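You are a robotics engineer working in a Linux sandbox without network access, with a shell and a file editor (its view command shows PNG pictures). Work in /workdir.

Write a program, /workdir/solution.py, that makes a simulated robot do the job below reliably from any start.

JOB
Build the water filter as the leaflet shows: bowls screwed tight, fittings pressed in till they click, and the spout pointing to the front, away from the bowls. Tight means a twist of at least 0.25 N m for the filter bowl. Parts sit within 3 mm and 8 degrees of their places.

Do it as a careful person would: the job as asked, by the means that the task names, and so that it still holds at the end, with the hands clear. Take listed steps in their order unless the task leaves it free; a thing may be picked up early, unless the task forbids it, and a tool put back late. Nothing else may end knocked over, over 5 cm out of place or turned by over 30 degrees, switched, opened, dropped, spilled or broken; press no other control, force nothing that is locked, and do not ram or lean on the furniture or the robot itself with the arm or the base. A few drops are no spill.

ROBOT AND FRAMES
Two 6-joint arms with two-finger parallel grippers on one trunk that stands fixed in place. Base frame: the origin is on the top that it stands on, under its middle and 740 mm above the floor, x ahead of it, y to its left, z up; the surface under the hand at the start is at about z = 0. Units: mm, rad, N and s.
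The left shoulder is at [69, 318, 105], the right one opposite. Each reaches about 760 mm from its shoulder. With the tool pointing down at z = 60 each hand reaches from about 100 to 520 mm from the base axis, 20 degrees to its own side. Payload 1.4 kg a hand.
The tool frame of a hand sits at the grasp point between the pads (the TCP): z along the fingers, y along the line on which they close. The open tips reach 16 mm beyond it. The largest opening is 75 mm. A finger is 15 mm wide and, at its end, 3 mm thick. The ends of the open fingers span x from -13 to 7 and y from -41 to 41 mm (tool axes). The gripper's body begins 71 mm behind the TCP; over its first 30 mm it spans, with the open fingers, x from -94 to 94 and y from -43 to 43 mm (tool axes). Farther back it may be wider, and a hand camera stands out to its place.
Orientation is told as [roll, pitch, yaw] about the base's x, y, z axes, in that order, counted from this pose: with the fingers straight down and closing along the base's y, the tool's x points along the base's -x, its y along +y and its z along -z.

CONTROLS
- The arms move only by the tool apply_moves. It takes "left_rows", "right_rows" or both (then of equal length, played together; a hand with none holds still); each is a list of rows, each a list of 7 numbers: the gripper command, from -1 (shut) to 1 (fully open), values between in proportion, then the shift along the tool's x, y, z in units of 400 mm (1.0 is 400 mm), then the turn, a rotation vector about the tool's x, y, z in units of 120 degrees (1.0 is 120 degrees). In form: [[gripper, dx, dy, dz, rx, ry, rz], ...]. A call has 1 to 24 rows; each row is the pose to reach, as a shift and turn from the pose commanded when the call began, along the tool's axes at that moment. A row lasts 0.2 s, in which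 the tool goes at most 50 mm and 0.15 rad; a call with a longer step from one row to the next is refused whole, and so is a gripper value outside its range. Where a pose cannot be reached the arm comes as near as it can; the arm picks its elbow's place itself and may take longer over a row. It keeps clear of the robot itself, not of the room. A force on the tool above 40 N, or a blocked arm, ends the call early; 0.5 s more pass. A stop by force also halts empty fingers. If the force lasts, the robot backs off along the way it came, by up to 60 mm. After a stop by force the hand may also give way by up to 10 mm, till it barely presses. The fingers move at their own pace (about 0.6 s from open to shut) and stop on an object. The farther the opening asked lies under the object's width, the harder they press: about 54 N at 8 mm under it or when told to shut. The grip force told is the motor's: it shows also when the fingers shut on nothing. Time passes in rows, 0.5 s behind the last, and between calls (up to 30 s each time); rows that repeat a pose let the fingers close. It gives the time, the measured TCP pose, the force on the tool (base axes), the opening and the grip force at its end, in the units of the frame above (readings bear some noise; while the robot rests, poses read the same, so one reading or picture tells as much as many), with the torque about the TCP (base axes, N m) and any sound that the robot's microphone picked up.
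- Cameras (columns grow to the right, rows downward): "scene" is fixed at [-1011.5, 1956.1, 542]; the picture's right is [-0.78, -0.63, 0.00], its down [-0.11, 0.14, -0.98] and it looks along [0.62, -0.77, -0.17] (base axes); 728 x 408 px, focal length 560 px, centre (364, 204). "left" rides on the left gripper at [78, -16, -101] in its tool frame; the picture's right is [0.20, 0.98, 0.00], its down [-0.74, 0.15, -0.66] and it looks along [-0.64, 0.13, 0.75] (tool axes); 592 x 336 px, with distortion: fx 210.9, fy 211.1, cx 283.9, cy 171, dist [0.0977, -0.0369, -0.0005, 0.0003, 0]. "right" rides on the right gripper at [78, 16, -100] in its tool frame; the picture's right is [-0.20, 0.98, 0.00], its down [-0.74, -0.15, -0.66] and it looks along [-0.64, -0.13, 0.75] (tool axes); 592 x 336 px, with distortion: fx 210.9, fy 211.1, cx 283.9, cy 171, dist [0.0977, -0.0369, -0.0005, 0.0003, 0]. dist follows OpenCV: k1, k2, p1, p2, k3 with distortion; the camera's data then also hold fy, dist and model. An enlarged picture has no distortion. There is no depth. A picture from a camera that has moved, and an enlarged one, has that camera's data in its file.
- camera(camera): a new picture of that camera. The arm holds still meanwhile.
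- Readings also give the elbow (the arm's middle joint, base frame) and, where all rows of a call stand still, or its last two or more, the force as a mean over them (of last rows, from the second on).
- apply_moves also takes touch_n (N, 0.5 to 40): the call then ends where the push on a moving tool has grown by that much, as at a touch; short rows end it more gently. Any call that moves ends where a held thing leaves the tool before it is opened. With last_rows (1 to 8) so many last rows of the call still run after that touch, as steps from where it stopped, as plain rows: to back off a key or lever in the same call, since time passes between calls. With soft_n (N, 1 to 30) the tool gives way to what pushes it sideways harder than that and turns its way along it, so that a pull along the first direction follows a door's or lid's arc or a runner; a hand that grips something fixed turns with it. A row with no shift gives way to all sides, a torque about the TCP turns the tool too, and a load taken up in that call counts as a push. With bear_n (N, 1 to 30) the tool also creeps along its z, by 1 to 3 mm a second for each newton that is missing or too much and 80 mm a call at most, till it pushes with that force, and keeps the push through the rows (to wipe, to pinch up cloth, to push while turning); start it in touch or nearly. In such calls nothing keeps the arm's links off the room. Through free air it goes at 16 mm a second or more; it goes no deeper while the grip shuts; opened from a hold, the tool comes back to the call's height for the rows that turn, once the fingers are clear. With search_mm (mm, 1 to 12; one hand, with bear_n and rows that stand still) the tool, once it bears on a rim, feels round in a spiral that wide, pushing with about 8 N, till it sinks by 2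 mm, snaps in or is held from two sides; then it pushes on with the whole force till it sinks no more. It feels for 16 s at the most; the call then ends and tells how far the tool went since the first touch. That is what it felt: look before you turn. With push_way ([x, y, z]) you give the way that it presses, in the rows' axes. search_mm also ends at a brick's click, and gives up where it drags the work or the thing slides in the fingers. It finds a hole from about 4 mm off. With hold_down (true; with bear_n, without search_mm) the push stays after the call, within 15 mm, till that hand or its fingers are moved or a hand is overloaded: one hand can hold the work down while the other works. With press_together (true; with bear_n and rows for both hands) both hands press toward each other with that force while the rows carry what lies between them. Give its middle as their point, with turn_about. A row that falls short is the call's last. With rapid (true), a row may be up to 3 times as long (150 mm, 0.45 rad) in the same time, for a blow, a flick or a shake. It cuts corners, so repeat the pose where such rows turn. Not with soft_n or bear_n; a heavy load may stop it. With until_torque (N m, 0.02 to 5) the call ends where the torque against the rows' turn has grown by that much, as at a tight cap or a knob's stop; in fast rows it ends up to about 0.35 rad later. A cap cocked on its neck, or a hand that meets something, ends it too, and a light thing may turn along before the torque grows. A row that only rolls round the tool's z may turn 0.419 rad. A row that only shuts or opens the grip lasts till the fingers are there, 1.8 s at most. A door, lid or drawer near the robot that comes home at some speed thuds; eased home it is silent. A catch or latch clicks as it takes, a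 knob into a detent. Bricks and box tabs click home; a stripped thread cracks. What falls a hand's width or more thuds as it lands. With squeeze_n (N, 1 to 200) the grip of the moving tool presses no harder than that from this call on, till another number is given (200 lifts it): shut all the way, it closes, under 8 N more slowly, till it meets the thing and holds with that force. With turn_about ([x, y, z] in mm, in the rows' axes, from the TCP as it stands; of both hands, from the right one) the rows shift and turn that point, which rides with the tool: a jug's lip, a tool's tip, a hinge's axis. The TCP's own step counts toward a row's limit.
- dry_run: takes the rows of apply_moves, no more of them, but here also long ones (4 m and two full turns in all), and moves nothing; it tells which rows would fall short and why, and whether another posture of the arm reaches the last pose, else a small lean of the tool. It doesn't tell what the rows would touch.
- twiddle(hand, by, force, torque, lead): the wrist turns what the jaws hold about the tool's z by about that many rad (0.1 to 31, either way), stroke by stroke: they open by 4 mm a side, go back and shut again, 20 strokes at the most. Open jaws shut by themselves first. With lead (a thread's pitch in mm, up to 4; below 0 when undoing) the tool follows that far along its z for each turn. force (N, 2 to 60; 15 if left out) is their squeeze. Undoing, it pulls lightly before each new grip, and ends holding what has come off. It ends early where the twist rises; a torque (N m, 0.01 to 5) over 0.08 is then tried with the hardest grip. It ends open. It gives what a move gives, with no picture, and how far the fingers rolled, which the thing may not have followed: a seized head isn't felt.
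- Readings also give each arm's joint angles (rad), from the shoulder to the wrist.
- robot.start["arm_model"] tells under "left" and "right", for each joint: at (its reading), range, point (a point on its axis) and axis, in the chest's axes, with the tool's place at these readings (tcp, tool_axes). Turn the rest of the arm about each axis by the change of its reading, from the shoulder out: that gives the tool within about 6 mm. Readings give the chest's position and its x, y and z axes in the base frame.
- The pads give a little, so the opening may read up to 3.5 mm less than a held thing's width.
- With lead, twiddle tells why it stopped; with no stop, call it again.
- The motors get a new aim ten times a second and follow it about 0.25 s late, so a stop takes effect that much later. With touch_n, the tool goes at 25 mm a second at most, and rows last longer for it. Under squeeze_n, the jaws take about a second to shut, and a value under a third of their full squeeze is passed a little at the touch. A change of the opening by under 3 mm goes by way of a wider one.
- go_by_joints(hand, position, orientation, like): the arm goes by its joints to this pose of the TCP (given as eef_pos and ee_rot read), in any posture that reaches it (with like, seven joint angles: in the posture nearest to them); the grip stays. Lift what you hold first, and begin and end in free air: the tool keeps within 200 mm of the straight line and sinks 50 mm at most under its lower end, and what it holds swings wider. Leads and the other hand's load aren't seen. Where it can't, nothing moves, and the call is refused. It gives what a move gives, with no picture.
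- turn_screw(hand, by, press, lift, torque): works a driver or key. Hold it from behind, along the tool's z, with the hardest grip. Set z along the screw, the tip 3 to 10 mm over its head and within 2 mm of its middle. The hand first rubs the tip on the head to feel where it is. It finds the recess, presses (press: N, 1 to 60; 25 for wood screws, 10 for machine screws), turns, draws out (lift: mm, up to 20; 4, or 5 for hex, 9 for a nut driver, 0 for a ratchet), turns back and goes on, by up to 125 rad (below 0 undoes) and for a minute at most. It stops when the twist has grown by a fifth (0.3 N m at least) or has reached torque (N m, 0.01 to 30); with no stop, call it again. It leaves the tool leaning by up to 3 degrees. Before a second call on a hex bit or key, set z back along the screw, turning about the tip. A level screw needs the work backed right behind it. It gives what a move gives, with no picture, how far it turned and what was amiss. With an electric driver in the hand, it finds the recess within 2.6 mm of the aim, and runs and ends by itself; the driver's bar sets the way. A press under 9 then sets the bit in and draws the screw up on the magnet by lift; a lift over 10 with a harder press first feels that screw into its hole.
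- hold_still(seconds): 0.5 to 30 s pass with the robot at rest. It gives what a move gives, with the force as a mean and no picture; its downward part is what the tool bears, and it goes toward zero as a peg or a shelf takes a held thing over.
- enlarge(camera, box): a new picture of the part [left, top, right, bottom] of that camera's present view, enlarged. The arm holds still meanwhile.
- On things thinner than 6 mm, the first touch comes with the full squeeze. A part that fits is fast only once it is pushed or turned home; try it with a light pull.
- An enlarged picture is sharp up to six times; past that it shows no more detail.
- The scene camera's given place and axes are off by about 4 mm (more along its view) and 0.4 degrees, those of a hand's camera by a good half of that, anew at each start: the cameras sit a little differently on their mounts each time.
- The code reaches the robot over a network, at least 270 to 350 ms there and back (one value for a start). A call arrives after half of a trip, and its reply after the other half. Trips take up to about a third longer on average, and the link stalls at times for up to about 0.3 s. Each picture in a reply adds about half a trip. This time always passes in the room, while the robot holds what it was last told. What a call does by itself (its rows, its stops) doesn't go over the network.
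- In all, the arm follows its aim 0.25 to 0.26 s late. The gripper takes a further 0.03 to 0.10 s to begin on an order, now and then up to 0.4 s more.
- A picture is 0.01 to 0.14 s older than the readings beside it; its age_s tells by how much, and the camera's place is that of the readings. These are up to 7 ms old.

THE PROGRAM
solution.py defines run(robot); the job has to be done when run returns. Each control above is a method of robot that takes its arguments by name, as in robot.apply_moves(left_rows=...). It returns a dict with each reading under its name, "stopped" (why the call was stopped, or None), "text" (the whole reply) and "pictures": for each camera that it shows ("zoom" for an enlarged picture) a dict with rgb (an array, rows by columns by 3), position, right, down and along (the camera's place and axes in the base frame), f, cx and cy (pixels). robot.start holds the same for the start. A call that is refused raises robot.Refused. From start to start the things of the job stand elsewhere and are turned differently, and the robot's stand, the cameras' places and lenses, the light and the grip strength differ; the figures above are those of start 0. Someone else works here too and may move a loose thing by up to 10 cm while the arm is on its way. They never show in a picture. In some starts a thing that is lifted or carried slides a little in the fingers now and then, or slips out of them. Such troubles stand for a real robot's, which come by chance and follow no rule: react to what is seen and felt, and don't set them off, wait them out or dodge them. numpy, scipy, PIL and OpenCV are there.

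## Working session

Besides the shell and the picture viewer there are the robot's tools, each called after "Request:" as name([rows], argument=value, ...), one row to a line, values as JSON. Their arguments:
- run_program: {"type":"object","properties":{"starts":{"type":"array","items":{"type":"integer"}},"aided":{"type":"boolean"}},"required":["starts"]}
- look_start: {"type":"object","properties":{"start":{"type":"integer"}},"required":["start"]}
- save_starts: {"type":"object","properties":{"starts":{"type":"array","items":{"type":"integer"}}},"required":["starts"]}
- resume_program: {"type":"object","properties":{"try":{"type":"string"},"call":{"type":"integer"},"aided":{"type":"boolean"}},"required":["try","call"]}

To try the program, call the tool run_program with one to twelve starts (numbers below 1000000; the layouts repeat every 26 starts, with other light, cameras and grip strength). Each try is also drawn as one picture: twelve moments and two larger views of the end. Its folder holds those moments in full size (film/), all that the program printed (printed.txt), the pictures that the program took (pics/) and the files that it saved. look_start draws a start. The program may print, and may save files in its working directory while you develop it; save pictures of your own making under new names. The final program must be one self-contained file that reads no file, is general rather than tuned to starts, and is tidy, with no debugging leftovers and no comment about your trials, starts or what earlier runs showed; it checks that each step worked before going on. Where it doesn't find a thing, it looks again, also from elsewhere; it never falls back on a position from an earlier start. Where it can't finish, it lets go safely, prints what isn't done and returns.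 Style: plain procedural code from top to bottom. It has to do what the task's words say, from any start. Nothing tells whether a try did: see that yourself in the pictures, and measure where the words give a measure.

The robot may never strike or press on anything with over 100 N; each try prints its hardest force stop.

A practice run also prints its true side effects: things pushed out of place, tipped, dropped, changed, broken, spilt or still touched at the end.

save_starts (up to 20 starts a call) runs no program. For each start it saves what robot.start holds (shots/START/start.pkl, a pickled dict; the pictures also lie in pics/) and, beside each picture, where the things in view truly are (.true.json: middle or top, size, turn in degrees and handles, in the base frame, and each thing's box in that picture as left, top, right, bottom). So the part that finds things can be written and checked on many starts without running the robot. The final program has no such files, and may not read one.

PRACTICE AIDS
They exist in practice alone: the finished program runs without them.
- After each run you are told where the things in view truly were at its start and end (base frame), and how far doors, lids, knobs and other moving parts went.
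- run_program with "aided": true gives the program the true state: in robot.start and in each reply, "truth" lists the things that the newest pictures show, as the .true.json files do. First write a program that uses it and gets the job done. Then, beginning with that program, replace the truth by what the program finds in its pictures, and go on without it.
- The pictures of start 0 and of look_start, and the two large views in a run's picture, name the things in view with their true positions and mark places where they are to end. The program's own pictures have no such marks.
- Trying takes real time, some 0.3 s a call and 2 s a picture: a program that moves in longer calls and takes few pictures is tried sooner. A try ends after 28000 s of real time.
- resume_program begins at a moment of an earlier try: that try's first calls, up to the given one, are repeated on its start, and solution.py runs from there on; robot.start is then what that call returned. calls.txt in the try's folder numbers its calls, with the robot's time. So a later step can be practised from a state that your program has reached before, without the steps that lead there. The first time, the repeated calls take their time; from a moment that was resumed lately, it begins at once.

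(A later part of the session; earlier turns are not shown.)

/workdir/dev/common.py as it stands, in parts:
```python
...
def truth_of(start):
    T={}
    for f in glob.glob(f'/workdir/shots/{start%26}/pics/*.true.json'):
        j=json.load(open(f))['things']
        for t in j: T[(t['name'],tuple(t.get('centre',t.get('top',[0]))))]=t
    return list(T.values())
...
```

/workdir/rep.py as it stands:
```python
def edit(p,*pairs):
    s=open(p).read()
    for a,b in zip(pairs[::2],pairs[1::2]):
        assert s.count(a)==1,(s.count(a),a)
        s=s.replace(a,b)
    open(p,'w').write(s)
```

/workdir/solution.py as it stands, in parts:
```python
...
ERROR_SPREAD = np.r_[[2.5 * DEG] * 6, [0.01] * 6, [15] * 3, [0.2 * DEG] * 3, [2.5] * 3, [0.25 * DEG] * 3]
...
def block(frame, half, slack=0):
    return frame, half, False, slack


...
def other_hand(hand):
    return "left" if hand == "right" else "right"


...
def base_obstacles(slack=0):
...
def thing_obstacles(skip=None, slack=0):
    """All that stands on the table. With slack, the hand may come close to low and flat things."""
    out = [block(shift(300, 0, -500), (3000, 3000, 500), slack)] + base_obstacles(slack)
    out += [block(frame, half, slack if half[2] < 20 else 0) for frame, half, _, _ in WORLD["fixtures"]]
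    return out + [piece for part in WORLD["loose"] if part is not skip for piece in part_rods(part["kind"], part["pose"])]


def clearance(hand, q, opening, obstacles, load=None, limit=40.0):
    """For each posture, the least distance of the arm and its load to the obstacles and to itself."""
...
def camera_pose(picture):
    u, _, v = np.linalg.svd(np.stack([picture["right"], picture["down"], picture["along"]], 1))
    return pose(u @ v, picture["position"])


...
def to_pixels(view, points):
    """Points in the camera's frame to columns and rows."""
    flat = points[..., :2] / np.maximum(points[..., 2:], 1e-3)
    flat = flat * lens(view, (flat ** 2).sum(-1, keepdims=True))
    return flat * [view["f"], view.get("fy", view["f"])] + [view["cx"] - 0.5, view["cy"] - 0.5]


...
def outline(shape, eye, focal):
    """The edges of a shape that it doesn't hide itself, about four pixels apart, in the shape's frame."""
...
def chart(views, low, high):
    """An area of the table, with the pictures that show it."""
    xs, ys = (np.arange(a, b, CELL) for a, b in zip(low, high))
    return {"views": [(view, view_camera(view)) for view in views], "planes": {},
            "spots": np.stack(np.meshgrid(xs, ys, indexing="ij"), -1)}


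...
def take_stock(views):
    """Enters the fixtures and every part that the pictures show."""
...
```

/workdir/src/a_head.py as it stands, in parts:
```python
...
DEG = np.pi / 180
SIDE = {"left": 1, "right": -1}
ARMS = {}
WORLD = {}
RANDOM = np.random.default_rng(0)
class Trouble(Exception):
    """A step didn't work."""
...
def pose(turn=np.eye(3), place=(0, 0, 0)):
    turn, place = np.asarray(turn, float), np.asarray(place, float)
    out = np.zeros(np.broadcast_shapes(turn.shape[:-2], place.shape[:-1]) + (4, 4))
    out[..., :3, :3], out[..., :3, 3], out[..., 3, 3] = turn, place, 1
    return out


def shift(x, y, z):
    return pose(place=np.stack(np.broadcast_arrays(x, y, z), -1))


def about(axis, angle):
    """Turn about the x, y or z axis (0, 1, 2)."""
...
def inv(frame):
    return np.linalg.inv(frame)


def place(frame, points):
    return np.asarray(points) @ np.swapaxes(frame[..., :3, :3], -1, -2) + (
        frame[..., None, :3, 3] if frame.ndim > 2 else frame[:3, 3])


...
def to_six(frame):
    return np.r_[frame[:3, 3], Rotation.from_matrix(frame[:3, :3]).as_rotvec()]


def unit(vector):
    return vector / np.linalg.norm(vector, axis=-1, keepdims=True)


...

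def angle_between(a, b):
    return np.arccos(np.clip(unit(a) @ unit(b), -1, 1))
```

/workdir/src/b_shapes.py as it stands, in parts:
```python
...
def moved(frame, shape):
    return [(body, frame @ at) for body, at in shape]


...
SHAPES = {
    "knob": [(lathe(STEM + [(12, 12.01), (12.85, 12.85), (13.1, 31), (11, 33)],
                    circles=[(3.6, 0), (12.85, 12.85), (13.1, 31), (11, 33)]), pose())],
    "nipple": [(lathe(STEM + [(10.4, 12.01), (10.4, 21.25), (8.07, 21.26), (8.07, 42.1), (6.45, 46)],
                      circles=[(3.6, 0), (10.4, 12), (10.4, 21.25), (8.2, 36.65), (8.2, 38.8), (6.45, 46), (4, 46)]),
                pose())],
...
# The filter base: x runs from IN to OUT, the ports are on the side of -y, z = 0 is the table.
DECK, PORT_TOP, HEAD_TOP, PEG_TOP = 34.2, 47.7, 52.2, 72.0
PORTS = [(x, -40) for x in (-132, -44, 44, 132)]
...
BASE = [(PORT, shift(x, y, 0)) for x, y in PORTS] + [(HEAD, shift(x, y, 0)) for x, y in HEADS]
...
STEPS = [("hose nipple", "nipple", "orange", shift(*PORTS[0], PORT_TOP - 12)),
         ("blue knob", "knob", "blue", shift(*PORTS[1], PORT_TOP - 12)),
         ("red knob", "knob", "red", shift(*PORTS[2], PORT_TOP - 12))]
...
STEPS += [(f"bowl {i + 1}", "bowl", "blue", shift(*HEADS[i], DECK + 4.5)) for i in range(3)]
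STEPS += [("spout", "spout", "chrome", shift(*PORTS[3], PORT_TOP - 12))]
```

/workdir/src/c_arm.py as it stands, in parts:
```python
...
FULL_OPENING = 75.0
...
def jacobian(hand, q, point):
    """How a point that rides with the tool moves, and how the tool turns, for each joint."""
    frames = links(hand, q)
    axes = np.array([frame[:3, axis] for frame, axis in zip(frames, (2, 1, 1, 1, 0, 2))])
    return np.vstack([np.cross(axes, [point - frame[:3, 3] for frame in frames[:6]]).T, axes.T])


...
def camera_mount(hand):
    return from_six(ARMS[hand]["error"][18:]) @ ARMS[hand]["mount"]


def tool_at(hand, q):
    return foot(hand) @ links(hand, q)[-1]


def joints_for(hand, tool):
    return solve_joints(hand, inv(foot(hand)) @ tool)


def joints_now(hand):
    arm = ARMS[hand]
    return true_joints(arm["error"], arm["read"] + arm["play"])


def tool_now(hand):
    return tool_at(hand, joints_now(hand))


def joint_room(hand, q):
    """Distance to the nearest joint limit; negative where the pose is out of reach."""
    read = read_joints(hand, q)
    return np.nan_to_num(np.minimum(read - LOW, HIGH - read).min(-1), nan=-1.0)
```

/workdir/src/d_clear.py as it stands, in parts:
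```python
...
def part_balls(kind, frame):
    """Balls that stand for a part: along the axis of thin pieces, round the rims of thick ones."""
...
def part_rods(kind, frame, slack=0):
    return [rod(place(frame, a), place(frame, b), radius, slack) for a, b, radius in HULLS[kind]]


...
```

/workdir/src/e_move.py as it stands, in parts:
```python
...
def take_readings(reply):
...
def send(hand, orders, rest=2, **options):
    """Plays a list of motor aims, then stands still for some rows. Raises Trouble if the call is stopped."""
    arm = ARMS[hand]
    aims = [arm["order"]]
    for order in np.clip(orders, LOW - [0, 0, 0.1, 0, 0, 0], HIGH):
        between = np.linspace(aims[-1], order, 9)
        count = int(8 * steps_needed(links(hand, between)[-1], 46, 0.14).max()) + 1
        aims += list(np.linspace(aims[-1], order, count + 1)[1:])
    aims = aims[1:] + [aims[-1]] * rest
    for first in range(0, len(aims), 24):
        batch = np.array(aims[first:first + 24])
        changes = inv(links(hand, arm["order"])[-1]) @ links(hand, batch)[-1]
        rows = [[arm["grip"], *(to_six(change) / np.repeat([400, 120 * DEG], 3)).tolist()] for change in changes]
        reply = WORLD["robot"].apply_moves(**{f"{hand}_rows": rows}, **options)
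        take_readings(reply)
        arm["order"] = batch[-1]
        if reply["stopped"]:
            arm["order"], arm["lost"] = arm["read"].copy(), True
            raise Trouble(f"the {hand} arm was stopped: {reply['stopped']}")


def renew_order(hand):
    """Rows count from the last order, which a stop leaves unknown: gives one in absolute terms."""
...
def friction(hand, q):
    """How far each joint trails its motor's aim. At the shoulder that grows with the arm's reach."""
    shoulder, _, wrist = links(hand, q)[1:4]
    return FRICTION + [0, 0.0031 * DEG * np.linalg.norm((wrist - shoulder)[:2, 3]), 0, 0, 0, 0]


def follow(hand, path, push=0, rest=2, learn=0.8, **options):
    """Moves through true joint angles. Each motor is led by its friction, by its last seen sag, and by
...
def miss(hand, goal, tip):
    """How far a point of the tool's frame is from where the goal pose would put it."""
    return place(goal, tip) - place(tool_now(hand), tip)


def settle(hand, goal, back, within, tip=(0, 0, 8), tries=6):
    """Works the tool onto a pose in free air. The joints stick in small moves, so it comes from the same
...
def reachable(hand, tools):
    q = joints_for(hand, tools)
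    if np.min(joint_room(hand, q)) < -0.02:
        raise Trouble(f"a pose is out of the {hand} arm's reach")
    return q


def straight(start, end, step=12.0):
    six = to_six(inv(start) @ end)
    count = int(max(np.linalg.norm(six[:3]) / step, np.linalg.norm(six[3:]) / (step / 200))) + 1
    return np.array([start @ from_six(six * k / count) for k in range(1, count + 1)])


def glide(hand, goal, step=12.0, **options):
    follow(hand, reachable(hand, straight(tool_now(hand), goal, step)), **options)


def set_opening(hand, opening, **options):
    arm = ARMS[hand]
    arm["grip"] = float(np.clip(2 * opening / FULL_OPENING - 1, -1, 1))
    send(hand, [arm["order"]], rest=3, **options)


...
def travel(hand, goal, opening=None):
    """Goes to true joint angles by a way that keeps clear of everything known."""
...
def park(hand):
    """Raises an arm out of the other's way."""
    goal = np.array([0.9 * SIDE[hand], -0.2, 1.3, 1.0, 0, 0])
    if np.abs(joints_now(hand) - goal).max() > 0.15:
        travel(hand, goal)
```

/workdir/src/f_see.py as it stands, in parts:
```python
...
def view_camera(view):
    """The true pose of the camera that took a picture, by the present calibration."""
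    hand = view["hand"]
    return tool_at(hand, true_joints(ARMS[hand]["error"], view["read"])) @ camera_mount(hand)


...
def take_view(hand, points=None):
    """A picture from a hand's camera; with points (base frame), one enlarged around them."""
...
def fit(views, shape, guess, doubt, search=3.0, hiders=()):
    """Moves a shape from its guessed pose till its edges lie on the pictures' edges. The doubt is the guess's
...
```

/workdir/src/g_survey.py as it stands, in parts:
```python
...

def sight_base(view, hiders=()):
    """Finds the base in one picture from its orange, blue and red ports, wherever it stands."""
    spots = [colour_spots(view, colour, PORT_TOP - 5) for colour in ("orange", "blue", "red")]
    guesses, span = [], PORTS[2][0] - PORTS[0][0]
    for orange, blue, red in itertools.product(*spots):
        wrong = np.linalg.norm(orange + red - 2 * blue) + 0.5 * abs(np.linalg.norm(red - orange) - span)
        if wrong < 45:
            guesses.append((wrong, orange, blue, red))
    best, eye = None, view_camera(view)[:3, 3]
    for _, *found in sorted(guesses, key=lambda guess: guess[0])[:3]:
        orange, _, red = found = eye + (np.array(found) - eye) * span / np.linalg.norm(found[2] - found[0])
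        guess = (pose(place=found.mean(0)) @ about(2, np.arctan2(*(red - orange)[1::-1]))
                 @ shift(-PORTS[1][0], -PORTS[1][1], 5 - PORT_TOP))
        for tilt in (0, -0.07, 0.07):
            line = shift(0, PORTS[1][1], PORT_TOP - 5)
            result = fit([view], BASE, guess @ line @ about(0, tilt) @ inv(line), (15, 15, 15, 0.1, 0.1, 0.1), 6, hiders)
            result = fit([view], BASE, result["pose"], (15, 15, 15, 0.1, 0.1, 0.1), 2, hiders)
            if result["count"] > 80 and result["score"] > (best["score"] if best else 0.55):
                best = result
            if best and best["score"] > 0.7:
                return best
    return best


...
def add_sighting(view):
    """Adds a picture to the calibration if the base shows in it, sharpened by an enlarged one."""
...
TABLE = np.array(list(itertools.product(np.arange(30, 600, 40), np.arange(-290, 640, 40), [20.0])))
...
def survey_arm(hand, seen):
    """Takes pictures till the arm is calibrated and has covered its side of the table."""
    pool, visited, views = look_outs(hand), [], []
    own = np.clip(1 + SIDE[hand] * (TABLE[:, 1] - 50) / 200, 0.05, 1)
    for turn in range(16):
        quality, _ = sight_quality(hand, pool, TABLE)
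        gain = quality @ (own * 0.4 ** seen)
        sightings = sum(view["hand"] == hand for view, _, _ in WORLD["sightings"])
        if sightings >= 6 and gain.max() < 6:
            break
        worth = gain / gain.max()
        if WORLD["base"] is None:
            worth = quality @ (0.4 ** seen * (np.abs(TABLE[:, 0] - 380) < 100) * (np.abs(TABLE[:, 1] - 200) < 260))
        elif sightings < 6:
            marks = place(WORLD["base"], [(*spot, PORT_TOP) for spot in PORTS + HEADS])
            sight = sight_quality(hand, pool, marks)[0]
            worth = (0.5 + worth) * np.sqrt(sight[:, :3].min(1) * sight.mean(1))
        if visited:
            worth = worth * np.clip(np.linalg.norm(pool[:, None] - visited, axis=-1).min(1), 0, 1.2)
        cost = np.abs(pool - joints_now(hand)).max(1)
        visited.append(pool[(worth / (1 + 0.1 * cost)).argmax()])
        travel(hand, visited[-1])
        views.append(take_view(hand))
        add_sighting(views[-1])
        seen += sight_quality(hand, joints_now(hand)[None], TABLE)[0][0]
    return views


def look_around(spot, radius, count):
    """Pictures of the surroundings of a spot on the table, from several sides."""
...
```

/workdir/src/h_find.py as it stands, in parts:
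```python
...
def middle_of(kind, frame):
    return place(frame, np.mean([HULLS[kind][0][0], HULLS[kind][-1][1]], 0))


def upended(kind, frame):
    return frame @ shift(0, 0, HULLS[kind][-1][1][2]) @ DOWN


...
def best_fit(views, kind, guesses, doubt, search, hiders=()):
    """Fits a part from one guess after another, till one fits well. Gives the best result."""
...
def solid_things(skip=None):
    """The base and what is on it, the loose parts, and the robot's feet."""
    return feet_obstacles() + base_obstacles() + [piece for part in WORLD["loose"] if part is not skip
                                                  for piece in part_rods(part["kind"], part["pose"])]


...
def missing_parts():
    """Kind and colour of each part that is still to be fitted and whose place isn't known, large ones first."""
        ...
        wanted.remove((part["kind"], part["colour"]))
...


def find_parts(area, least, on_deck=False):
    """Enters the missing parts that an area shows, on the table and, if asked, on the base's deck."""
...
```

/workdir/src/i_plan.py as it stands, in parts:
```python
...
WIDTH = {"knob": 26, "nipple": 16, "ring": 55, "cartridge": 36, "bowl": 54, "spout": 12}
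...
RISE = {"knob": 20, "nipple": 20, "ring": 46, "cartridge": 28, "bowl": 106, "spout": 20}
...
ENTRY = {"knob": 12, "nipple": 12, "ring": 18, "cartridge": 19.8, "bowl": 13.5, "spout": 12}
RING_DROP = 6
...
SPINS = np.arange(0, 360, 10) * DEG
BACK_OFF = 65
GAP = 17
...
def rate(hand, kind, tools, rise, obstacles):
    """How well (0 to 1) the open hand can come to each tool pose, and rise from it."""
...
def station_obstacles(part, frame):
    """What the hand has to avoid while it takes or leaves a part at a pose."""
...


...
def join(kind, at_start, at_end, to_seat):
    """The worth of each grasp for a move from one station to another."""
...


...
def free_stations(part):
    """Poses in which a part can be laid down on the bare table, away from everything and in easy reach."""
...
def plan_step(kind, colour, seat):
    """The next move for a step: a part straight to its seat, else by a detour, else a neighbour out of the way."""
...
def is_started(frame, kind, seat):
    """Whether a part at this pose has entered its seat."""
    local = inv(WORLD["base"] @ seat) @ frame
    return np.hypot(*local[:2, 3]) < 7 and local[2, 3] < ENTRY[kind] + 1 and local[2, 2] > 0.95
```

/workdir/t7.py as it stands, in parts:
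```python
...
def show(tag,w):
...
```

```bash
cd /workdir && cat > src/j_work.py <<'EOF'


# ---------------------------------------------------------------- taking a part

NEARBY = np.array([(0, 0), (1, 0), (-1, 0), (0, 1), (0, -1), (1, 1), (-1, -1), (1, -1), (-1, 1)])


def extent(kind, frame, margin=0):
    """Points all round a part."""
    balls = part_balls(kind, frame)
    return (balls[:, None, :3] + (balls[:, None, 3:] + margin) * np.vstack([np.eye(3), -np.eye(3)])).reshape(-1, 3)


def forget(part):
    WORLD["loose"] = [other for other in WORLD["loose"] if other is not part]
    WORLD["last_spot"] = middle_of(part["kind"], part["pose"])


def look_at_part(hand, part, search):
    """Measures a loose part's pose from close by."""
    kind, expected = part["kind"], part["pose"]
    view, hiders = take_view(hand, extent(kind, expected, 3 * search)), solid_things(part)
    nearby, doubt = shift(*(2 * search * NEARBY.T), 0), (5, 5, 2, 0.02, 0.02, 0.1)
    result = best_fit([view], kind, nearby @ expected, doubt, search, hiders)
    if kind in ("knob", "nipple", "bowl") and result["score"] < 0.6:
        reverse = best_fit([view], kind, nearby @ upended(kind, expected), doubt, search, hiders)
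        if reverse["score"] > max(result["score"] + 0.1, 0.45):
            part["pose"] = reverse["pose"]
            raise Trouble(f"the {kind} is the other way round")
    if result["score"] < (0.3 if kind == "spout" else 0.38):
        forget(part)
        WORLD["doubted"].append(WORLD["last_spot"])
        raise Trouble(f"the {kind} isn't where it was seen")
    part["pose"] = result["pose"]


def is_holding(hand, kind):
    return abs(ARMS[hand]["width"] - WIDTH[kind] + 1) < 4.5


def take(hand, part, grasp):
    """Closes the fingers on a loose part."""
    arm, kind = ARMS[hand], part["kind"]
    travel(hand, reachable(hand, part["pose"] @ grasp @ shift(0, 0, -BACK_OFF)), WIDTH[kind] + GAP)
    look_at_part(hand, part, 5)
    glide(hand, part["pose"] @ grasp @ shift(0, 0, -32))
    look_at_part(hand, part, 2)
    goal = part["pose"] @ grasp
    glide(hand, goal, 8)
    settle(hand, goal, -14 * goal[:3, 2], 1.8)
    in_hand = inv(tool_now(hand)) @ part["pose"]
    set_opening(hand, 0)
    forget(part)
    if not is_holding(hand, kind):
        raise Trouble(f"the fingers missed the {kind}")
    arm["held"] = dict(part, in_hand=in_hand, tries=0)


def load_pose(hand):
    return tool_now(hand) @ ARMS[hand]["held"]["in_hand"]


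def measure_load(hand, view):
    """Measures how the held part sits in the fingers. It may have slid or swung between them."""
    held = ARMS[hand]["held"]
    kind, tool, best = held["kind"], view_camera(view) @ inv(camera_mount(hand)), None
    if not is_holding(hand, kind):
        raise Trouble(f"the {kind} has left the fingers")
    slides = [shift(*(8 * step[0] * held["in_hand"][:3, 2])) @ about(1, 0.17 * step[1]) for step in NEARBY]
    for in_hand in slides @ held["in_hand"]:
        for reach in (3, 1.2):
            doubt = (2, 1, 2, 0.04, 0.06, 0.04) if kind == "spout" else (2, 1, 2, 0.015, 0.06, 0.015)
            result = fit([view], moved(in_hand, SHAPES[kind]), tool, doubt, reach)
            in_hand = inv(tool) @ result["pose"] @ in_hand
        if best is None or result["score"] > best[0] + 0.04:
            best = result["score"], in_hand
        if best[0] > 0.62:
            break
    if best[0] > 0.3:
        held["in_hand"] = best[1]


def lift(hand):
    glide(hand, shift(0, 0, 30) @ tool_now(hand), 8)
    measure_load(hand, take_view(hand, extent(ARMS[hand]["held"]["kind"], load_pose(hand), 6)))


# ---------------------------------------------------------------- placing a part

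def assembly():
    return BASE + [piece for part in WORLD["fitted"] for piece in moved(part["seat"], SHAPES[part["kind"]])]


def measure_seat(views, seat, hiders):
    """Where a seat is, as an arm sees it in its present posture."""
    shape, best = moved(inv(seat), assembly()), None
    for frame in WORLD["base"] @ seat @ shift(*(9 * NEARBY.T), 0):
        for reach in (4, 1.5):
            result = fit(views, shape, frame, (4, 4, 3, 0.01, 0.01, 0.02), reach, hiders)
            frame = result["pose"]
        if best is None or result["score"] > best["score"] + 0.04:
            best = result
        if best["score"] > 0.56:
            break
    if best["score"] < 0.4:
        WORLD["base_moved"] = True
        raise Trouble("the base isn't where it was seen")
    if np.linalg.norm((inv(WORLD["base"] @ seat) @ best["pose"])[:2, 3]) > 6:
        WORLD["base"] = on_table(best["pose"] @ inv(seat))
    return best["pose"]


def on_table(frame):
    return shift(*frame[:2, 3], 0) @ about(2, spin_of(frame))


def spin_of(frame):
    return np.arctan2(frame[1, 0] - frame[0, 1], frame[0, 0] + frame[1, 1])


def look_at_work(hand, seat):
    """Measures the held part and its seat in the same pictures. Gives the seat's pose."""
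    kind = ARMS[hand]["held"]["kind"]
    near = np.vstack([extent(kind, load_pose(hand)), extent(kind, WORLD["base"] @ seat)])
    views = [take_view(hand), take_view(hand, near)]
    measure_load(hand, views[1])
    return measure_seat(views, seat, part_rods(kind, load_pose(hand)))


def tool_for(hand, frame):
    """The tool pose that puts the held part at a pose; a round part keeps its spin."""
    held = ARMS[hand]["held"]
    spin = 0 if held["kind"] == "spout" else spin_of(inv(frame) @ load_pose(hand))
    return frame @ about(2, spin) @ inv(held["in_hand"])


def offset_from(hand, frame):
    """Where the held part is in a frame."""
    return (inv(frame) @ load_pose(hand))[:3, 3]


def push(hand, goal, point, force):
    """Aims at a tool pose while pressing down at a point."""
    q = reachable(hand, goal)
    follow(hand, [q], jacobian(hand, q, point).T @ [0, 0, -force, 0, 0, 0], rest=3, learn=0)


def bring_over(hand, target, rise):
    """Carries the held part to above a pose."""
    held = ARMS[hand]["held"]
    kind = held["kind"]
    tools = target @ about(2, np.zeros(1) if kind == "spout" else SPINS) @ inv(held["in_hand"])
    worth = rate(hand, kind, tools, rise, station_obstacles(held, target))
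    if not worth.any():
        held["tries"] = HELD_TRIES
        raise Trouble(f"the {kind} can't be placed as it is held")
    room = np.mean([ndimage.minimum_filter1d(worth, size, mode="wrap") for size in (1, 3, 5)], 0)
    travel(hand, reachable(hand, shift(0, 0, rise + 5) @ tools[room.argmax()]))


def enter(hand, mouth):
    """Lines the held part up over an opening and dips it in, with the shoulder alone: the other joints then
    stay where they are. Tells whether it went in."""
    held = ARMS[hand]["held"]
    q = reachable(hand, tool_for(hand, mouth))
    down = np.eye(6)[1] / -jacobian(hand, q, mouth[:3, 3])[2, 1]
    settle(hand, tool_at(hand, q - 5 * down), (0, 0, 8), (0.9, 0.9, 2.5), held["in_hand"][:3, 3])
    path = joints_now(hand) + np.outer(np.linspace(0, offset_from(hand, mouth)[2] + 8, 7)[1:], down)
    for extra in (0, 900, 1800):
        follow(hand, path[-1:] if extra else path, extra * unit(down), learn=0)
        if offset_from(hand, mouth)[2] < (-2.5 if held["kind"] == "bowl" else -4):
            return True
    return False


def line_up(hand, seat, height):
    """Starts the held part into an opening at a height over its seat. Gives the seat's pose."""
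    frame = WORLD["base"] @ seat
    for aside in 1.8 * NEARBY[[0, 0, 1, 2, 3, 4]]:
        for _ in range(3):
            hover = tool_for(hand, frame @ shift(0, 0, height + 9))
            if np.linalg.norm(miss(hand, hover, ARMS[hand]["held"]["in_hand"][:3, 3])) > 5:
                glide(hand, hover, 7)
            frame = look_at_work(hand, seat)
            now = inv(frame @ shift(0, 0, height + 9)) @ load_pose(hand)
            if np.linalg.norm(now[:3, 3]) < 8 and now[2, 2] > np.cos(5 * DEG):
                break
        if enter(hand, frame @ shift(*aside, height)):
            return frame
        glide(hand, shift(0, 0, 9) @ tool_now(hand), 4)
    raise Trouble(f"the {ARMS[hand]['held']['kind']} doesn't go in")


def lower(hand, frame, height):
    """Lowers a part that has entered its seat, straight down. Gives the tool's goal."""
    goal = tool_for(hand, frame @ shift(*offset_from(hand, frame)[:2], height))
    glide(hand, goal, 3, learn=0)
    return goal


def click_in(hand, seat, frame):
    """Presses a fitting into its port, harder each time, till it clicks."""
    goal = lower(hand, frame, 0)
    for force in (5, 9, 13, 18, 24):
        if "snap" not in WORLD["heard"]:
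            push(hand, goal, frame[:3, 3], force)
    push(hand, goal, frame[:3, 3], 1)
    if "snap" not in WORLD["heard"] and offset_from(hand, look_at_work(hand, seat))[2] > 1:
        raise Trouble("there was no click")


def let_go(hand, frame):
    """Releases the held part, which stays at about this pose, and draws the hand back."""
    arm = ARMS[hand]
    part = {"kind": arm["held"]["kind"], "colour": arm["held"]["colour"], "pose": frame}
    set_opening(hand, WIDTH[part["kind"]] + GAP)
    arm["held"] = None
    WORLD["loose"].append(part)
    withdraw(hand, tool_now(hand) @ shift(0, 0, -BACK_OFF))
    return part


def withdraw(hand, goal):
    """Moves straight towards a pose, as far as the arm reaches."""
    q = joints_for(hand, straight(tool_now(hand), goal))
    smooth = np.abs(np.diff(q, axis=0, prepend=[joints_now(hand)])).max(1) < 0.4
    count = np.cumprod((joint_room(hand, q) > -0.05) & smooth).sum()
    if count:
        follow(hand, q[:count])


def lay_down(hand, station):
    """Puts the held part down: on the table, or loosely into a port."""
    kind = ARMS[hand]["held"]["kind"]
    bring_over(hand, station, 25)
    if kind == "spout" and station[2, 3] > DECK:
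        lower(hand, line_up(hand, inv(WORLD["base"]) @ station, ENTRY[kind]), 4)
    else:
        measure_load(hand, take_view(hand, extent(kind, load_pose(hand), 6)))
        glide(hand, tool_for(hand, shift(0, 0, 8) @ station))
        goal = tool_for(hand, station)
        glide(hand, goal, 3, learn=0)
        push(hand, goal, middle_of(kind, station), 2)
    let_go(hand, station)
EOF
cat > src/k_screw.py <<'EOF'


# ---------------------------------------------------------------- screwing a bowl on

PITCH = 3.0
# The reading at which a bowl is tight. It includes up to 0.2 N m of the arm's own friction.
TIGHT = 0.65


def twist(hand, frame):
    """The torque with which the hand turns clockwise about a seat's axis."""
    arm = ARMS[hand]
    return arm["moment"][2] + np.cross((tool_now(hand) - frame)[:3, 3], arm["force"])[2] / 1000


def stroke_range(hand, frame, grip, spin):
    """The least and greatest spin, on either side of the present one, that the hand has room for."""
    spins = spin + np.arange(-150, 151, 10) * DEG
    obstacles = station_obstacles(ARMS[hand]["held"], frame)
    worth = rate(hand, "bowl", frame @ shift(0, 0, 4) @ about(2, spins) @ grip, 0, obstacles)
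    for least in (0.3, 0.15, 0):
        labels = ndimage.label((worth > least) | (spins == spin))[0]
        free = spins[labels == labels[len(spins) // 2]]
        if np.ptp(free) > 1:
            break
    if np.ptp(free) < 0.3:
        raise Trouble("there is no room to turn the bowl")
    return free[0], free[-1]


def turn_bowl(hand, frame, grip, start, end, step, **options):
    """Turns the hand about a bowl's axis, bearing down a little. Gives the spin that it reached."""
    spins = np.linspace(start, end, int(np.ceil(abs(end - start) / step)) + 1)[1:]
    path = reachable(hand, frame @ about(2, spins) @ grip)
    down = jacobian(hand, path[len(path) // 2], frame[:3, 3]).T @ [0, 0, -3, 0, 0, 0]
    try:
        follow(hand, path, down, learn=0, **options)
    except Trouble:
        if not options or not is_holding(hand, "bowl"):
            raise
        return start + spin_of(inv(frame @ about(2, start) @ grip) @ tool_now(hand) @ inv(grip) @ grip, grip)
    return end


def screw_on(hand, frame):
    """Screws the held bowl down, stroke by stroke, till it is tight."""
    now = inv(frame) @ load_pose(hand)
    height, spin = now[2, 3], spin_of(now)
    grip = inv(frame @ shift(0, 0, height) @ about(2, spin)) @ tool_now(hand)
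    ARMS[hand]["held"]["in_hand"] = inv(grip)
    low, high = stroke_range(hand, frame, grip, spin)
    turned = 0.0
    while turned < 28:
        above = max(height - PITCH * turned / (2 * np.pi), 0)
        level = frame @ shift(0, 0, above)
        if spin < low + 0.05:
            set_opening(hand, FULL_OPENING - 2)
            follow(hand, reachable(hand, level @ about(2, np.linspace(spin, high, 12)[1:]) @ grip))
            set_opening(hand, 0)
            spin = high
        if not is_holding(hand, "bowl"):
            raise Trouble("the bowl has left the fingers")
        if twist(hand, frame) > 0.33:
            reached = turn_bowl(hand, level, grip, spin, spin - 0.04, 0.04)
        else:
            reached = turn_bowl(hand, level, grip, spin, low, 0.1 if above > 3.5 else 0.045, until_torque=0.3)
        turned, spin = turned + max(spin - reached, 0.02), reached
        if twist(hand, frame) > TIGHT:
            follow(hand, reachable(hand, [level @ about(2, spin + 0.07) @ grip]), learn=0)
            return
    raise Trouble("the bowl doesn't get tight")
EOF
python3 - <<'EOF'
import sys; sys.path.insert(0,'/workdir')
from rep import edit
edit('/workdir/src/k_screw.py',
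"""        return start + spin_of(inv(frame @ about(2, start) @ grip) @ tool_now(hand) @ inv(grip) @ grip, grip)
""","""        return start + spin_of(inv(frame @ about(2, start)) @ tool_now(hand) @ inv(grip))
""")
EOF
cat rep.py
```

```text
def edit(p,*pairs):
    s=open(p).read()
    for a,b in zip(pairs[::2],pairs[1::2]):
        assert s.count(a)==1,(s.count(a),a)
        s=s.replace(a,b)
    open(p,'w').write(s)
```

```bash
cd /workdir && df -h . | tail -1; du -sh runs; ls runs/021_start1/pics | head; ls runs/021_start1/pics | wc -l; sed -n 296,312p runs/021_start1/calls.txt; ls -la runs/021_start1/v301.pkl runs/021_start1/state_306.pkl runs/021_start1/o301.jpg; cat runs/021_start1/pics/$(ls runs/021_start1/pics | grep json | sed -n 5p) | head -30
```

```text
/dev/vda        252G  2.6G   79G   4% /
856M	runs
354_zoom.json
354_zoom.png
356_zoom.json
356_zoom.png
363_left.json
363_left.png
364_zoom.json
364_zoom.png
369_left.json
369_left.png
48
296 562.2 s apply_moves
297 564.1 s apply_moves
298 566.7 s apply_moves
299 570.6 s apply_moves
300 573.6 s apply_moves
301 573.9 s enlarge
302 576.1 s apply_moves
303 576.5 s enlarge
304 579.0 s apply_moves
305 580.9 s apply_moves
306 582.9 s apply_moves
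307 585.4 s apply_moves
308 589.2 s apply_moves
309 589.5 s camera
310 590.0 s enlarge
311 593.0 s apply_moves
312 595.2 s apply_moves
-rw-r--r-- 1 agent agent   76416 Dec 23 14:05 runs/021_start1/o301.jpg
-rw-r--r-- 1 agent agent 1202547 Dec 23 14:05 runs/021_start1/state_306.pkl
-rw-r--r-- 1 agent agent  603425 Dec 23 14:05 runs/021_start1/v301.pkl
{"position": [341.5, 159.5, 174.7], "right": [-0.2392, 0.9681, -0.0745], "down": [0.2283, 0.1307, 0.9648], "along": [0.9437, 0.2138, -0.2523], "f": 210.9, "cx": 283.9, "cy": 171.0, "fy": 211.1, "dist": [0.0977, -0.0369, -0.0005, 0.0003, 0], "model": "radial", "age_s": 0.033}
```

```bash
cd /workdir && cat > src/k_screw.py <<'EOF'


# ---------------------------------------------------------------- screwing a bowl on

PITCH = 3.0
# The reading at which a bowl is tight. It includes up to 0.2 N m of the arm's own friction.
TIGHT = 0.65


def twist(hand, frame):
    """The torque with which the hand turns clockwise about a seat's axis."""
    arm = ARMS[hand]
    return arm["moment"][2] + np.cross((tool_now(hand) - frame)[:3, 3], arm["force"])[2] / 1000


def stroke_range(hand, frame, grip, spin):
    """The least and the greatest spin, on either side of the present one, that the hand has room for."""
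    spins = spin + np.arange(-150, 151, 10) * DEG
    obstacles = station_obstacles(ARMS[hand]["held"], frame)
    worth = rate(hand, "bowl", frame @ shift(0, 0, 4) @ about(2, spins) @ grip, 0, obstacles)
    for least in (0.3, 0.15, 0):
        labels = ndimage.label((worth > least) | (spins == spin))[0]
        free = spins[labels == labels[len(spins) // 2]]
        if np.ptp(free) > 1:
            break
    if np.ptp(free) < 0.3:
        raise Trouble("there is no room to turn the bowl")
    return free[0], free[-1]


def turn_bowl(hand, frame, grip, start, end, step, **options):
    """Turns the hand about a bowl's axis, bearing down a little. Gives the spin that it has reached."""
    spins = np.linspace(start, end, int(abs(end - start) / step + 0.99) + 1)[1:]
    path = reachable(hand, frame @ about(2, spins) @ grip)
    down = jacobian(hand, path[len(path) // 2], frame[:3, 3]).T @ [0, 0, -3, 0, 0, 0]
    try:
        follow(hand, path, down, learn=0, **options)
    except Trouble:
        if not options or not is_holding(hand):
            raise
        return start + spin_of(inv(frame @ about(2, start)) @ tool_now(hand) @ inv(grip))
    return end


def screw_on(hand, frame):
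    """Screws the held bowl down, stroke by stroke, till it is tight."""
    now = inv(frame) @ load_pose(hand)
    height, spin = now[2, 3], spin_of(now)
    grip = inv(frame @ shift(0, 0, height) @ about(2, spin)) @ tool_now(hand)
    ARMS[hand]["held"]["in_hand"] = inv(grip)
    low, high = stroke_range(hand, frame, grip, spin)
    turned = 0.0
    while turned < 28:
        above = max(min(height, 9.5) - PITCH * turned / (2 * np.pi), 0)
        level = frame @ shift(0, 0, above)
        if spin < low + 0.15:
            set_opening(hand, FULL_OPENING - 2)
            follow(hand, reachable(hand, level @ about(2, np.linspace(spin, high, 18)[1:]) @ grip))
            set_opening(hand, 0)
            spin = high
        if not is_holding(hand):
            raise Trouble("the bowl has left the fingers")
        start = spin
        spin = turn_bowl(hand, level, grip, spin, low, 0.1 if above > 3.5 else 0.045, until_torque=0.3)
        for _ in range(6 if spin != low or twist(hand, frame) > 0.33 else 0):
            if twist(hand, frame) < TIGHT and spin > low - 0.1:
                spin = turn_bowl(hand, level, grip, spin, spin - 0.04, 0.04)
        if twist(hand, frame) >= TIGHT:
            follow(hand, reachable(hand, level @ about(2, [spin + 0.08]) @ grip), learn=0)
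            return
        turned += max(start - spin, 0.2)
    raise Trouble("the bowl doesn't get tight")
EOF
cat > src/z_run.py <<'EOF'


# ---------------------------------------------------------------- the job

MOVES_PER_STEP = 10
HELD_TRIES = 2


def begin(robot):
    """Takes stock of the arms and raises both from the table."""
    WORLD.update(robot=robot, base=None, base_moved=False, fitted=[], loose=[], sightings=[], doubted=[],
                 last_spot=None, clutter=None, heard="", variety=0,
                 fixtures=[block(shift(300, 100, 0), (400, 700, 145)), block(shift(700, 100, 0), (130, 700, 300))])
    for hand in SIDE:
        ARMS[hand] = {"error": np.zeros(len(ERROR_SPREAD)), "play": np.zeros(6), "way": np.zeros(6),
                      "sag": np.zeros(6), "grip": 1.0, "held": None, "lost": True,
                      "lens": robot.start["pictures"][hand]}
    take_readings(robot.start)
    for hand, arm in ARMS.items():
        arm["order"] = arm["read"].copy()
        arm["mount"] = inv(tool_now(hand)) @ camera_pose(arm["lens"])
    for hand in SIDE:
        tool, heading = tool_now(hand), about(2, ARMS[hand]["read"][0])
        lean = heading @ about(1, -28 * DEG) @ inv(heading)
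        glide(hand, pose((lean @ tool)[:3, :3], tool[:3, 3] + [0, 0, 95]), 25)
        renew_order(hand)


def survey():
    """Looks over the whole table with both hands."""
    seen, views = np.zeros(len(TABLE)), []
    for hand in SIDE:
        park(other_hand(hand))
        views += survey_arm(hand, seen)
    if WORLD["base"] is None:
        raise Trouble("the filter base wasn't found")
    take_stock(views)


def find_base():
    """Finds the base anew after it has been moved."""
    views = look_around(WORLD["base"][:3, 3], 150, 3)
    guesses = [WORLD["base"]] + [on_table(found["pose"]) for found in map(sight_base, views) if found]
    results = [fit(views, assembly(), guess, (8, 8, 3, 0.01, 0.01, 0.05), 5) for guess in guesses]
    best = max(results, key=lambda result: result["score"])
    if best["score"] < 0.3:
        raise Trouble("the filter base wasn't found")
    WORLD.update(base=on_table(best["pose"]), base_moved=False)


def look_for(kind, colour):
    """Looks for whatever has gone missing near where it was last, and for the wanted part everywhere."""
    spot, WORLD["last_spot"] = WORLD["last_spot"], None
    if spot is not None and missing_parts():
        find_parts(chart(look_around(spot, 110, 4), spot[:2] - 180, spot[:2] + 180), 0.06, True)
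    if not any((part["kind"], part["colour"]) == (kind, colour) for part in WORLD["loose"]):
        survey()


def holder():
    return next((hand for hand, arm in ARMS.items() if arm["held"]), None)


def put_aside(hand):
    """Lays the held part down where that is easiest as it is held."""
    held = ARMS[hand]["held"]
    kind, stations = held["kind"], free_stations(held)
    spins = about(2, np.zeros(1) if kind == "spout" else SPINS)
    worth = [rate(hand, kind, station @ spins @ inv(held["in_hand"]), 25, station_obstacles(held, station)).max()
             for station in stations]
    lay_down(hand, stations[np.argmax(worth)] if any(worth) else held["pose"])


def check_seated(hand, part, seat):
    """Looks whether a part that was let go sits in its place. For a part that clicked or got tight it is
    enough that the pictures show nothing else."""
    kind, expected = part["kind"], WORLD["base"] @ seat
    views = [take_view(hand), take_view(hand, extent(kind, expected, 12))]
    for again in (False, True):
        views = look_around(middle_of(kind, expected), 50, 2) if again else views
        frame = measure_seat(views, seat, part_rods(kind, expected))
        result = best_fit(views, kind, frame @ shift(0, 0, np.array([0, 4, 8])), (1.5, 1.5, 3, 0.03, 0.03, 0.05),
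                          2.5, base_obstacles())
        off = inv(frame) @ result["pose"]
        in_place = (np.linalg.norm(off[:3, 3]) < 2.8 and off[2, 2] > np.cos(6 * DEG)
                    and (kind != "spout" or abs(spin_of(off)) < 6 * DEG))
        if result["score"] > 0.33 and in_place:
            return
    if result["score"] > 0.45:
        part["pose"] = result["pose"]
        raise Trouble(f"the {kind} doesn't sit right")
    if kind in ("ring", "cartridge") and not (in_place and result["score"] > 0.2):
        forget(part)
        raise Trouble(f"the {kind} isn't in its place")


def work_on(kind, colour, seat):
    """Makes one move towards a step. Tells whether the step is done."""
    if WORLD["base_moved"]:
        find_base()
    hand, started = holder(), False
    if hand is None:
        look_for(kind, colour)
        plan = plan_step(kind, colour, seat)
        hand, part = plan["hand"], plan["part"]
        park(other_hand(hand))
        take(hand, part, plan["grasp"])
        started = plan["station"] is None and kind != "ring" and is_started(part["pose"], kind, seat)
        if not started:
            lift(hand)
        if plan["station"] is not None:
            lay_down(hand, plan["station"])
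            return False
    held = ARMS[hand]["held"]
    if (held["kind"], held["colour"]) != (kind, colour) or held["tries"] >= HELD_TRIES:
        put_aside(hand)
        return False

    WORLD["heard"] = ""
    if started:
        frame = look_at_work(hand, seat)
    else:
        bring_over(hand, WORLD["base"] @ seat, RISE[kind])
        if kind == "bowl":
            line_up(hand, seat, CARTRIDGE_TOP - seat[2, 3])
        frame = line_up(hand, seat, ENTRY[kind])
    if kind == "ring":
        lower(hand, frame, RING_DROP)
    elif kind == "cartridge":
        push(hand, lower(hand, frame, 0), frame[:3, 3], 3)
    elif kind == "bowl":
        screw_on(hand, frame)
    else:
        click_in(hand, seat, frame)
    part = let_go(hand, frame)
    check_seated(hand, part, seat)
    forget(part)
    WORLD["fitted"].append({"kind": kind, "seat": seat})
    return True


def recover(seat):
    """After a trouble: notes what the hands still hold, and draws them clear of the work."""
    for hand, arm in ARMS.items():
        held = arm["held"]
        if held and not is_holding(hand):
            WORLD["last_spot"] = middle_of(held["kind"], load_pose(hand))
            arm["held"] = held = None
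        if held is None:
            if clearance(hand, joints_now(hand), arm["width"], thing_obstacles())[0] < 15:
                withdraw(hand, tool_now(hand) @ shift(0, 0, -BACK_OFF))
        elif is_started(load_pose(hand), held["kind"], seat) and (held["kind"] == "bowl" or "snap" in WORLD["heard"]):
            let_go(hand, load_pose(hand))
        else:
            held["tries"] += 1
            rise = RISE[held["kind"]] + 5 - offset_from(hand, WORLD["base"] @ seat)[2]
            withdraw(hand, shift(0, 0, max(rise, 0)) @ tool_now(hand))


def attempt(action, *arguments):
    """Runs an action and gives its result; if it meets a trouble, tells of it and gives None."""
    try:
        return action(*arguments)
    except (Trouble, WORLD["robot"].Refused) as trouble:
        print(f"trouble: {trouble}")
        return None


def do_step(name, kind, colour, seat):
    """Works on a step till it is done, varying the way after a trouble. Tells whether it is done."""
    WORLD["variety"] = 0
    for _ in range(MOVES_PER_STEP):
        done = attempt(work_on, kind, colour, seat)
        if done:
            print(f"{name}: in place")
            return True
        if done is None:
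            WORLD["variety"] += 0.05
            attempt(recover, seat)
    return False


def leave():
    """Puts down what is still held and raises the hands clear."""
    for _ in range(3):
        if holder():
            attempt(put_aside, holder())
    for hand in SIDE:
        attempt(park, hand)


def run(robot):
    attempt(begin, robot)
    for _ in range(3):
        if WORLD["clutter"] is None:
            attempt(survey)
    for step in STEPS if WORLD["clutter"] is not None else ():
        if not do_step(*step):
            break
    leave()
    left = [step[0] for step in STEPS[len(WORLD["fitted"]):]]
    print("not done: " + ", ".join(left) if left else "the water filter is built")
EOF
python3 - <<'EOF'
import sys; sys.path.insert(0,'/workdir')
from rep import edit
edit('/workdir/src/j_work.py',
'''def is_holding(hand, kind):
    return abs(ARMS[hand]["width"] - WIDTH[kind] + 1) < 4.5
''','''def is_holding(hand):
    return ARMS[hand]["width"] > 0.5 * WIDTH[ARMS[hand]["held"]["kind"]]
''',
'''    if not is_holding(hand, kind):
        raise Trouble(f"the fingers missed the {kind}")
''','''    if abs(arm["width"] - WIDTH[kind] + 1) > 4.5:
        set_opening(hand, WIDTH[kind] + GAP)
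        raise Trouble(f"the fingers missed the {kind}")
''',
'''    if not is_holding(hand, kind):
        raise Trouble(f"the {kind} has left''','''    if not is_holding(hand):
        raise Trouble(f"the {kind} has left''',
'''def assembly():
    return BASE + [piece for part in WORLD["fitted"] for piece in moved(part["seat"], SHAPES[part["kind"]])]


''','',
'''def on_table(frame):
    return shift(*frame[:2, 3], 0) @ about(2, spin_of(frame))


def spin_of(frame):
    return np.arctan2(frame[1, 0] - frame[0, 1], frame[0, 0] + frame[1, 1])


''','')
edit('/workdir/src/a_head.py','''def angle_between(a, b):
    return np.arccos(np.clip(unit(a) @ unit(b), -1, 1))
''','''def spin_of(frame):
    """A pose's turn about z."""
    return np.arctan2(frame[1, 0] - frame[0, 1], frame[0, 0] + frame[1, 1])


def on_table(frame):
    return shift(*frame[:2, 3], 0) @ about(2, spin_of(frame))
''')
edit('/workdir/src/b_shapes.py','DECK, PORT_TOP, HEAD_TOP, PEG_TOP = 34.2, 47.7, 52.2, 72.0','DECK, PORT_TOP, HEAD_TOP, PEG_TOP, CARTRIDGE_TOP = 34.2, 47.7, 52.2, 72.0, 137.2',
'''STEPS += [("spout", "spout", "chrome", shift(*PORTS[3], PORT_TOP - 12))]
''','''STEPS += [("spout", "spout", "chrome", shift(*PORTS[3], PORT_TOP - 12))]


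def assembly():
    """The shape of the base with the parts that are on it so far."""
    return BASE + [piece for part in WORLD["fitted"] for piece in moved(part["seat"], SHAPES[part["kind"]])]
''')
edit('/workdir/src/g_survey.py','def sight_base(view, hiders=()):','def sight_base(view):',
'''            result = fit([view], BASE, guess @ line @ about(0, tilt) @ inv(line), (15, 15, 15, 0.1, 0.1, 0.1), 6, hiders)
            result = fit([view], BASE, result["pose"], (15, 15, 15, 0.1, 0.1, 0.1), 2, hiders)
''','''            result = {"pose": guess @ line @ about(0, tilt) @ inv(line)}
            for reach in (6, 2):
                result = fit([view], assembly(), result["pose"], (15, 15, 15, 0.1, 0.1, 0.1), reach)
''',
'''        add_sighting(views[-1])
''','''        if WORLD["clutter"] is None:
            add_sighting(views[-1])
''')
edit('/workdir/src/i_plan.py','''    return np.hypot(*local[:2, 3]) < 7 and local[2, 3] < ENTRY[kind] + 1 and local[2, 2] > 0.95
''','''    return (np.hypot(*local[:2, 3]) < 7 and local[2, 3] < ENTRY[kind] - 1 and local[2, 2] > 0.95
            and (kind != "spout" or abs(spin_of(local)) < 40 * DEG))
''')
edit('/workdir/src/e_move.py','''            arm["order"], arm["lost"] = arm["read"].copy(), True
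''','''            arm["order"], arm["lost"], ARMS[other_hand(hand)]["lost"] = arm["read"].copy(), True, True
''')
EOF
grep -n angle_between src/*.py
cat > dev/trace.py <<'EOF'
import pickle,time,json,glob,os,sys,functools,traceback,resource
np.set_printoptions(precision=1,suppress=True,linewidth=170)
_T=[None];_N=[0];_LAST={};_QUIET=[False]
def log(*a):
    if _T[0] is None: _T[0]=open('trace.txt','w')
    _print(*a,file=_T[0],flush=True)
_print=print
def print(*a): log('PRINT',*a);_print(f"[{_N[0]}]",*a) if not str(a[0]).endswith('in place') or 'trouble' in str(a[0]) else None
def six(f): return (to_six(f)/[1,1,1,DEG,DEG,DEG]).round(1).tolist()
def slim(v): return {k:(cv2.imencode('.jpg',x,[1,97])[1] if k=='rgb' else x) for k,x in v.items() if k not in('tone','open','colours','balanced')}
class Proxy:
    def __init__(s,r): s.r=r;s.start=r.start;s.Refused=r.Refused
    def __getattr__(s,name):
        def call(**k):
            out=getattr(s.r,name)(**k);_N[0]+=1;_LAST.update(out)
            h=[x for x in SIDE if x+'_rows' in k or k.get('hand')==x]
            if h:
                h=h[0];extra=[l for l in out['text'].splitlines() if not l.startswith(('left','right','chest','time'))]
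                log(f"  #{_N[0]} t={out['time']:.0f} {name[:5]} {h[0]} n={len(k.get(h+'_rows',[]))} p={out[h+'_eef_pos']} F={out[h+'_force']} M={out[h+'_moment']} w={out[h+'_width']} g={out[h+'_gripper_force']}",*extra)
            else: log(f"  #{_N[0]} {name} {k}")
            return out
        return call
def _world(): return {k:v for k,v in WORLD.items() if k not in('robot','sightings','views')}
def checkpoint(tag=''):
    w=_world();w['sightings']=[({'hand':v['hand']},a,b) for v,a,b in WORLD['sightings']]
    pickle.dump(dict(world=w,arms=ARMS,n=_N[0],rng=RANDOM.bit_generator.state),open(f'state_{_N[0]}.pkl','wb'))
    log('CHECKPOINT',_N[0],tag,'cpu %.0f'%time.process_time(),'mem',resource.getrusage(0).ru_maxrss//1000,time.strftime('%H:%M:%S'))
def restore(path,robot):
    d=pickle.load(open(path,'rb'));ARMS.update(d['arms']);WORLD.update(d['world'],robot=robot);_N[0]=d['n'];RANDOM.bit_generator.state=d['rng']
    take_readings(robot.start)
def overlay(view,shape,frame,img=None,scale=1,colour=(255,255,0)):
    cam=view_camera(view)
    img=cv2.resize(view['rgb'],None,fx=scale,fy=scale,interpolation=cv2.INTER_CUBIC) if img is None else img
    p,_=outline(shape,place(inv(frame),cam[:3,3]),view['f'])
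    loc=place(inv(cam)@frame,p)
    for u,v in (to_pixels(view,loc[loc[:,2]>10])+0.5)*scale-0.5:
        if abs(u)<5000 and abs(v)<5000: cv2.circle(img,(int(u*16),int(v*16)),8,colour,-1,cv2.LINE_AA,4)
    return img
_fit=fit;_BEST={}
def fit(views,shape,guess,*a,**k):
    r=_fit(views,shape,guess,*a,**k)
    if not _QUIET[0]:
        log(f"    fit {len(views)}v {len(shape)}b s={r['score']:.2f} n={r['count']} d={six(inv(guess)@r['pose'])}")
        v=views[-1]
        if 'n' in v:
            for n in [n for n in _BEST if n<v['n']-3]: del _BEST[n]
            b=_BEST.setdefault(v['n'],{})
            if r['score']>b.get(len(shape),(0,0,-1))[2]: b[len(shape)]=(shape,r['pose'],r['score'])
            pickle.dump(b,open(f"views/f{v['n']}.pkl",'wb'))
    return r
_take_view=take_view
def take_view(*a,**k):
    v=_take_view(*a,**k);v['n']=_N[0];os.makedirs('views',exist_ok=True)
    w=_world();w.pop('clutter')
    pickle.dump(dict(view=slim(v),arms={h:{k:x for k,x in a.items() if k!='lens'} for h,a in ARMS.items()},world=w),open(f'views/v{_N[0]}.pkl','wb'))
    return v
def traced(f,quiet=False):
    @functools.wraps(f)
    def g(*a,**k):
        log(f.__name__,*[x if isinstance(x,(str,int,float)) else x.get('kind') for x in a if isinstance(x,(str,int,float,dict))])
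        q=_QUIET[0];_QUIET[0]=q or quiet
        try: return f(*a,**k)
        finally: _QUIET[0]=q
    return g
for _n in 'take lift look_at_part bring_over let_go travel settle push measure_load line_up lay_down put_aside screw_on recover look_around find_base check_seated withdraw'.split(): globals()[_n]=traced(globals()[_n])
for _n in 'survey find_parts'.split(): globals()[_n]=traced(globals()[_n],True)
def after(name,show):
    f=globals()[name]
    def g(*a,**k):
        r=f(*a,**k);log(*show(r,*a));return r
    globals()[name]=g
def _loose(): return ' '.join('%s/%s(%d,%d,%d|%d)%.2f'%(p['kind'][:4],p['colour'][:3],*middle_of(p['kind'],p['pose']),np.arccos(np.clip(p['pose'][2,2],-1,1))/DEG,p.get('worth',0)) for p in WORLD['loose'])
after('find_parts',lambda r,*a:('LOOSE',_loose(),'BASE',six(WORLD['base'])))
after('plan_step',lambda p,*a:('PLAN',a[0],a[1],p['part']['kind'],'%.2f'%p['worth'],p['hand'],'lean %.0f'%(np.arccos(-p['grasp'][2,2])/DEG),'z %.0f'%p['grasp'][2,3],'from',p['part']['pose'][:3,3],'station',None if p['station'] is None else six(p['station'])))
after('look_at_work',lambda f,hand,seat:('AT',six(inv(f)@load_pose(hand)),'seat off',six(inv(WORLD['base']@seat)@f)[:3]))
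after('enter',lambda r,hand,m:('ENTER',r,offset_from(hand,m)))
after('stroke_range',lambda r,hand,f,g,s:('RANGE',(np.array(r)-s)/DEG))
after('turn_bowl',lambda r,hand,f,g,a,b,st:('TURN %.2f of %.2f twist %.2f'%(a-r,a-b,twist(hand,f)),offset_from(hand,f),'z %.1f'%f[2,3]))
after('best_fit',lambda r,v,kind,g,*a:('BEST',kind,'%.2f'%r['score'],r['count'],six(inv(g[0])@r['pose'])))
_work_on=work_on
def work_on(kind,colour,seat):
    checkpoint(kind+' '+colour)
    return _work_on(kind,colour,seat)
_run=run
def guarded(f,*a):
    try: f(*a)
    except Exception: _print(traceback.format_exc()[-700:]);log(traceback.format_exc())
    log('END t=',_LAST.get('time'),'cpu %.0f'%time.process_time(),time.strftime('%H:%M:%S'))
def run(robot): guarded(_run,Proxy(robot))
def go_on(path,robot):
    restore(path,Proxy(robot))
    for step in STEPS[len(WORLD['fitted']):]:
        if not do_step(*step): break
    leave()
EOF
./build.sh dev/trace.py && python3 -m pyflakes solution.py 2>/dev/null | head; free -m; nproc
```

```text
               total        used        free      shared  buff/cache   available
Mem:            3984         375        3551          13         278        3608
Swap:              0           0           0
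2
```

```bash
cd /workdir && (nohup bash -c 'for i in $(seq 1 400); do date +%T; free -m | sed -n 2p; ps -eo rss,pcpu,cmd --sort=-rss | head -4 | cut -c1-120; sleep 20; done' > tmp/mon.txt 2>&1 &)
```

```text
(no output)
```

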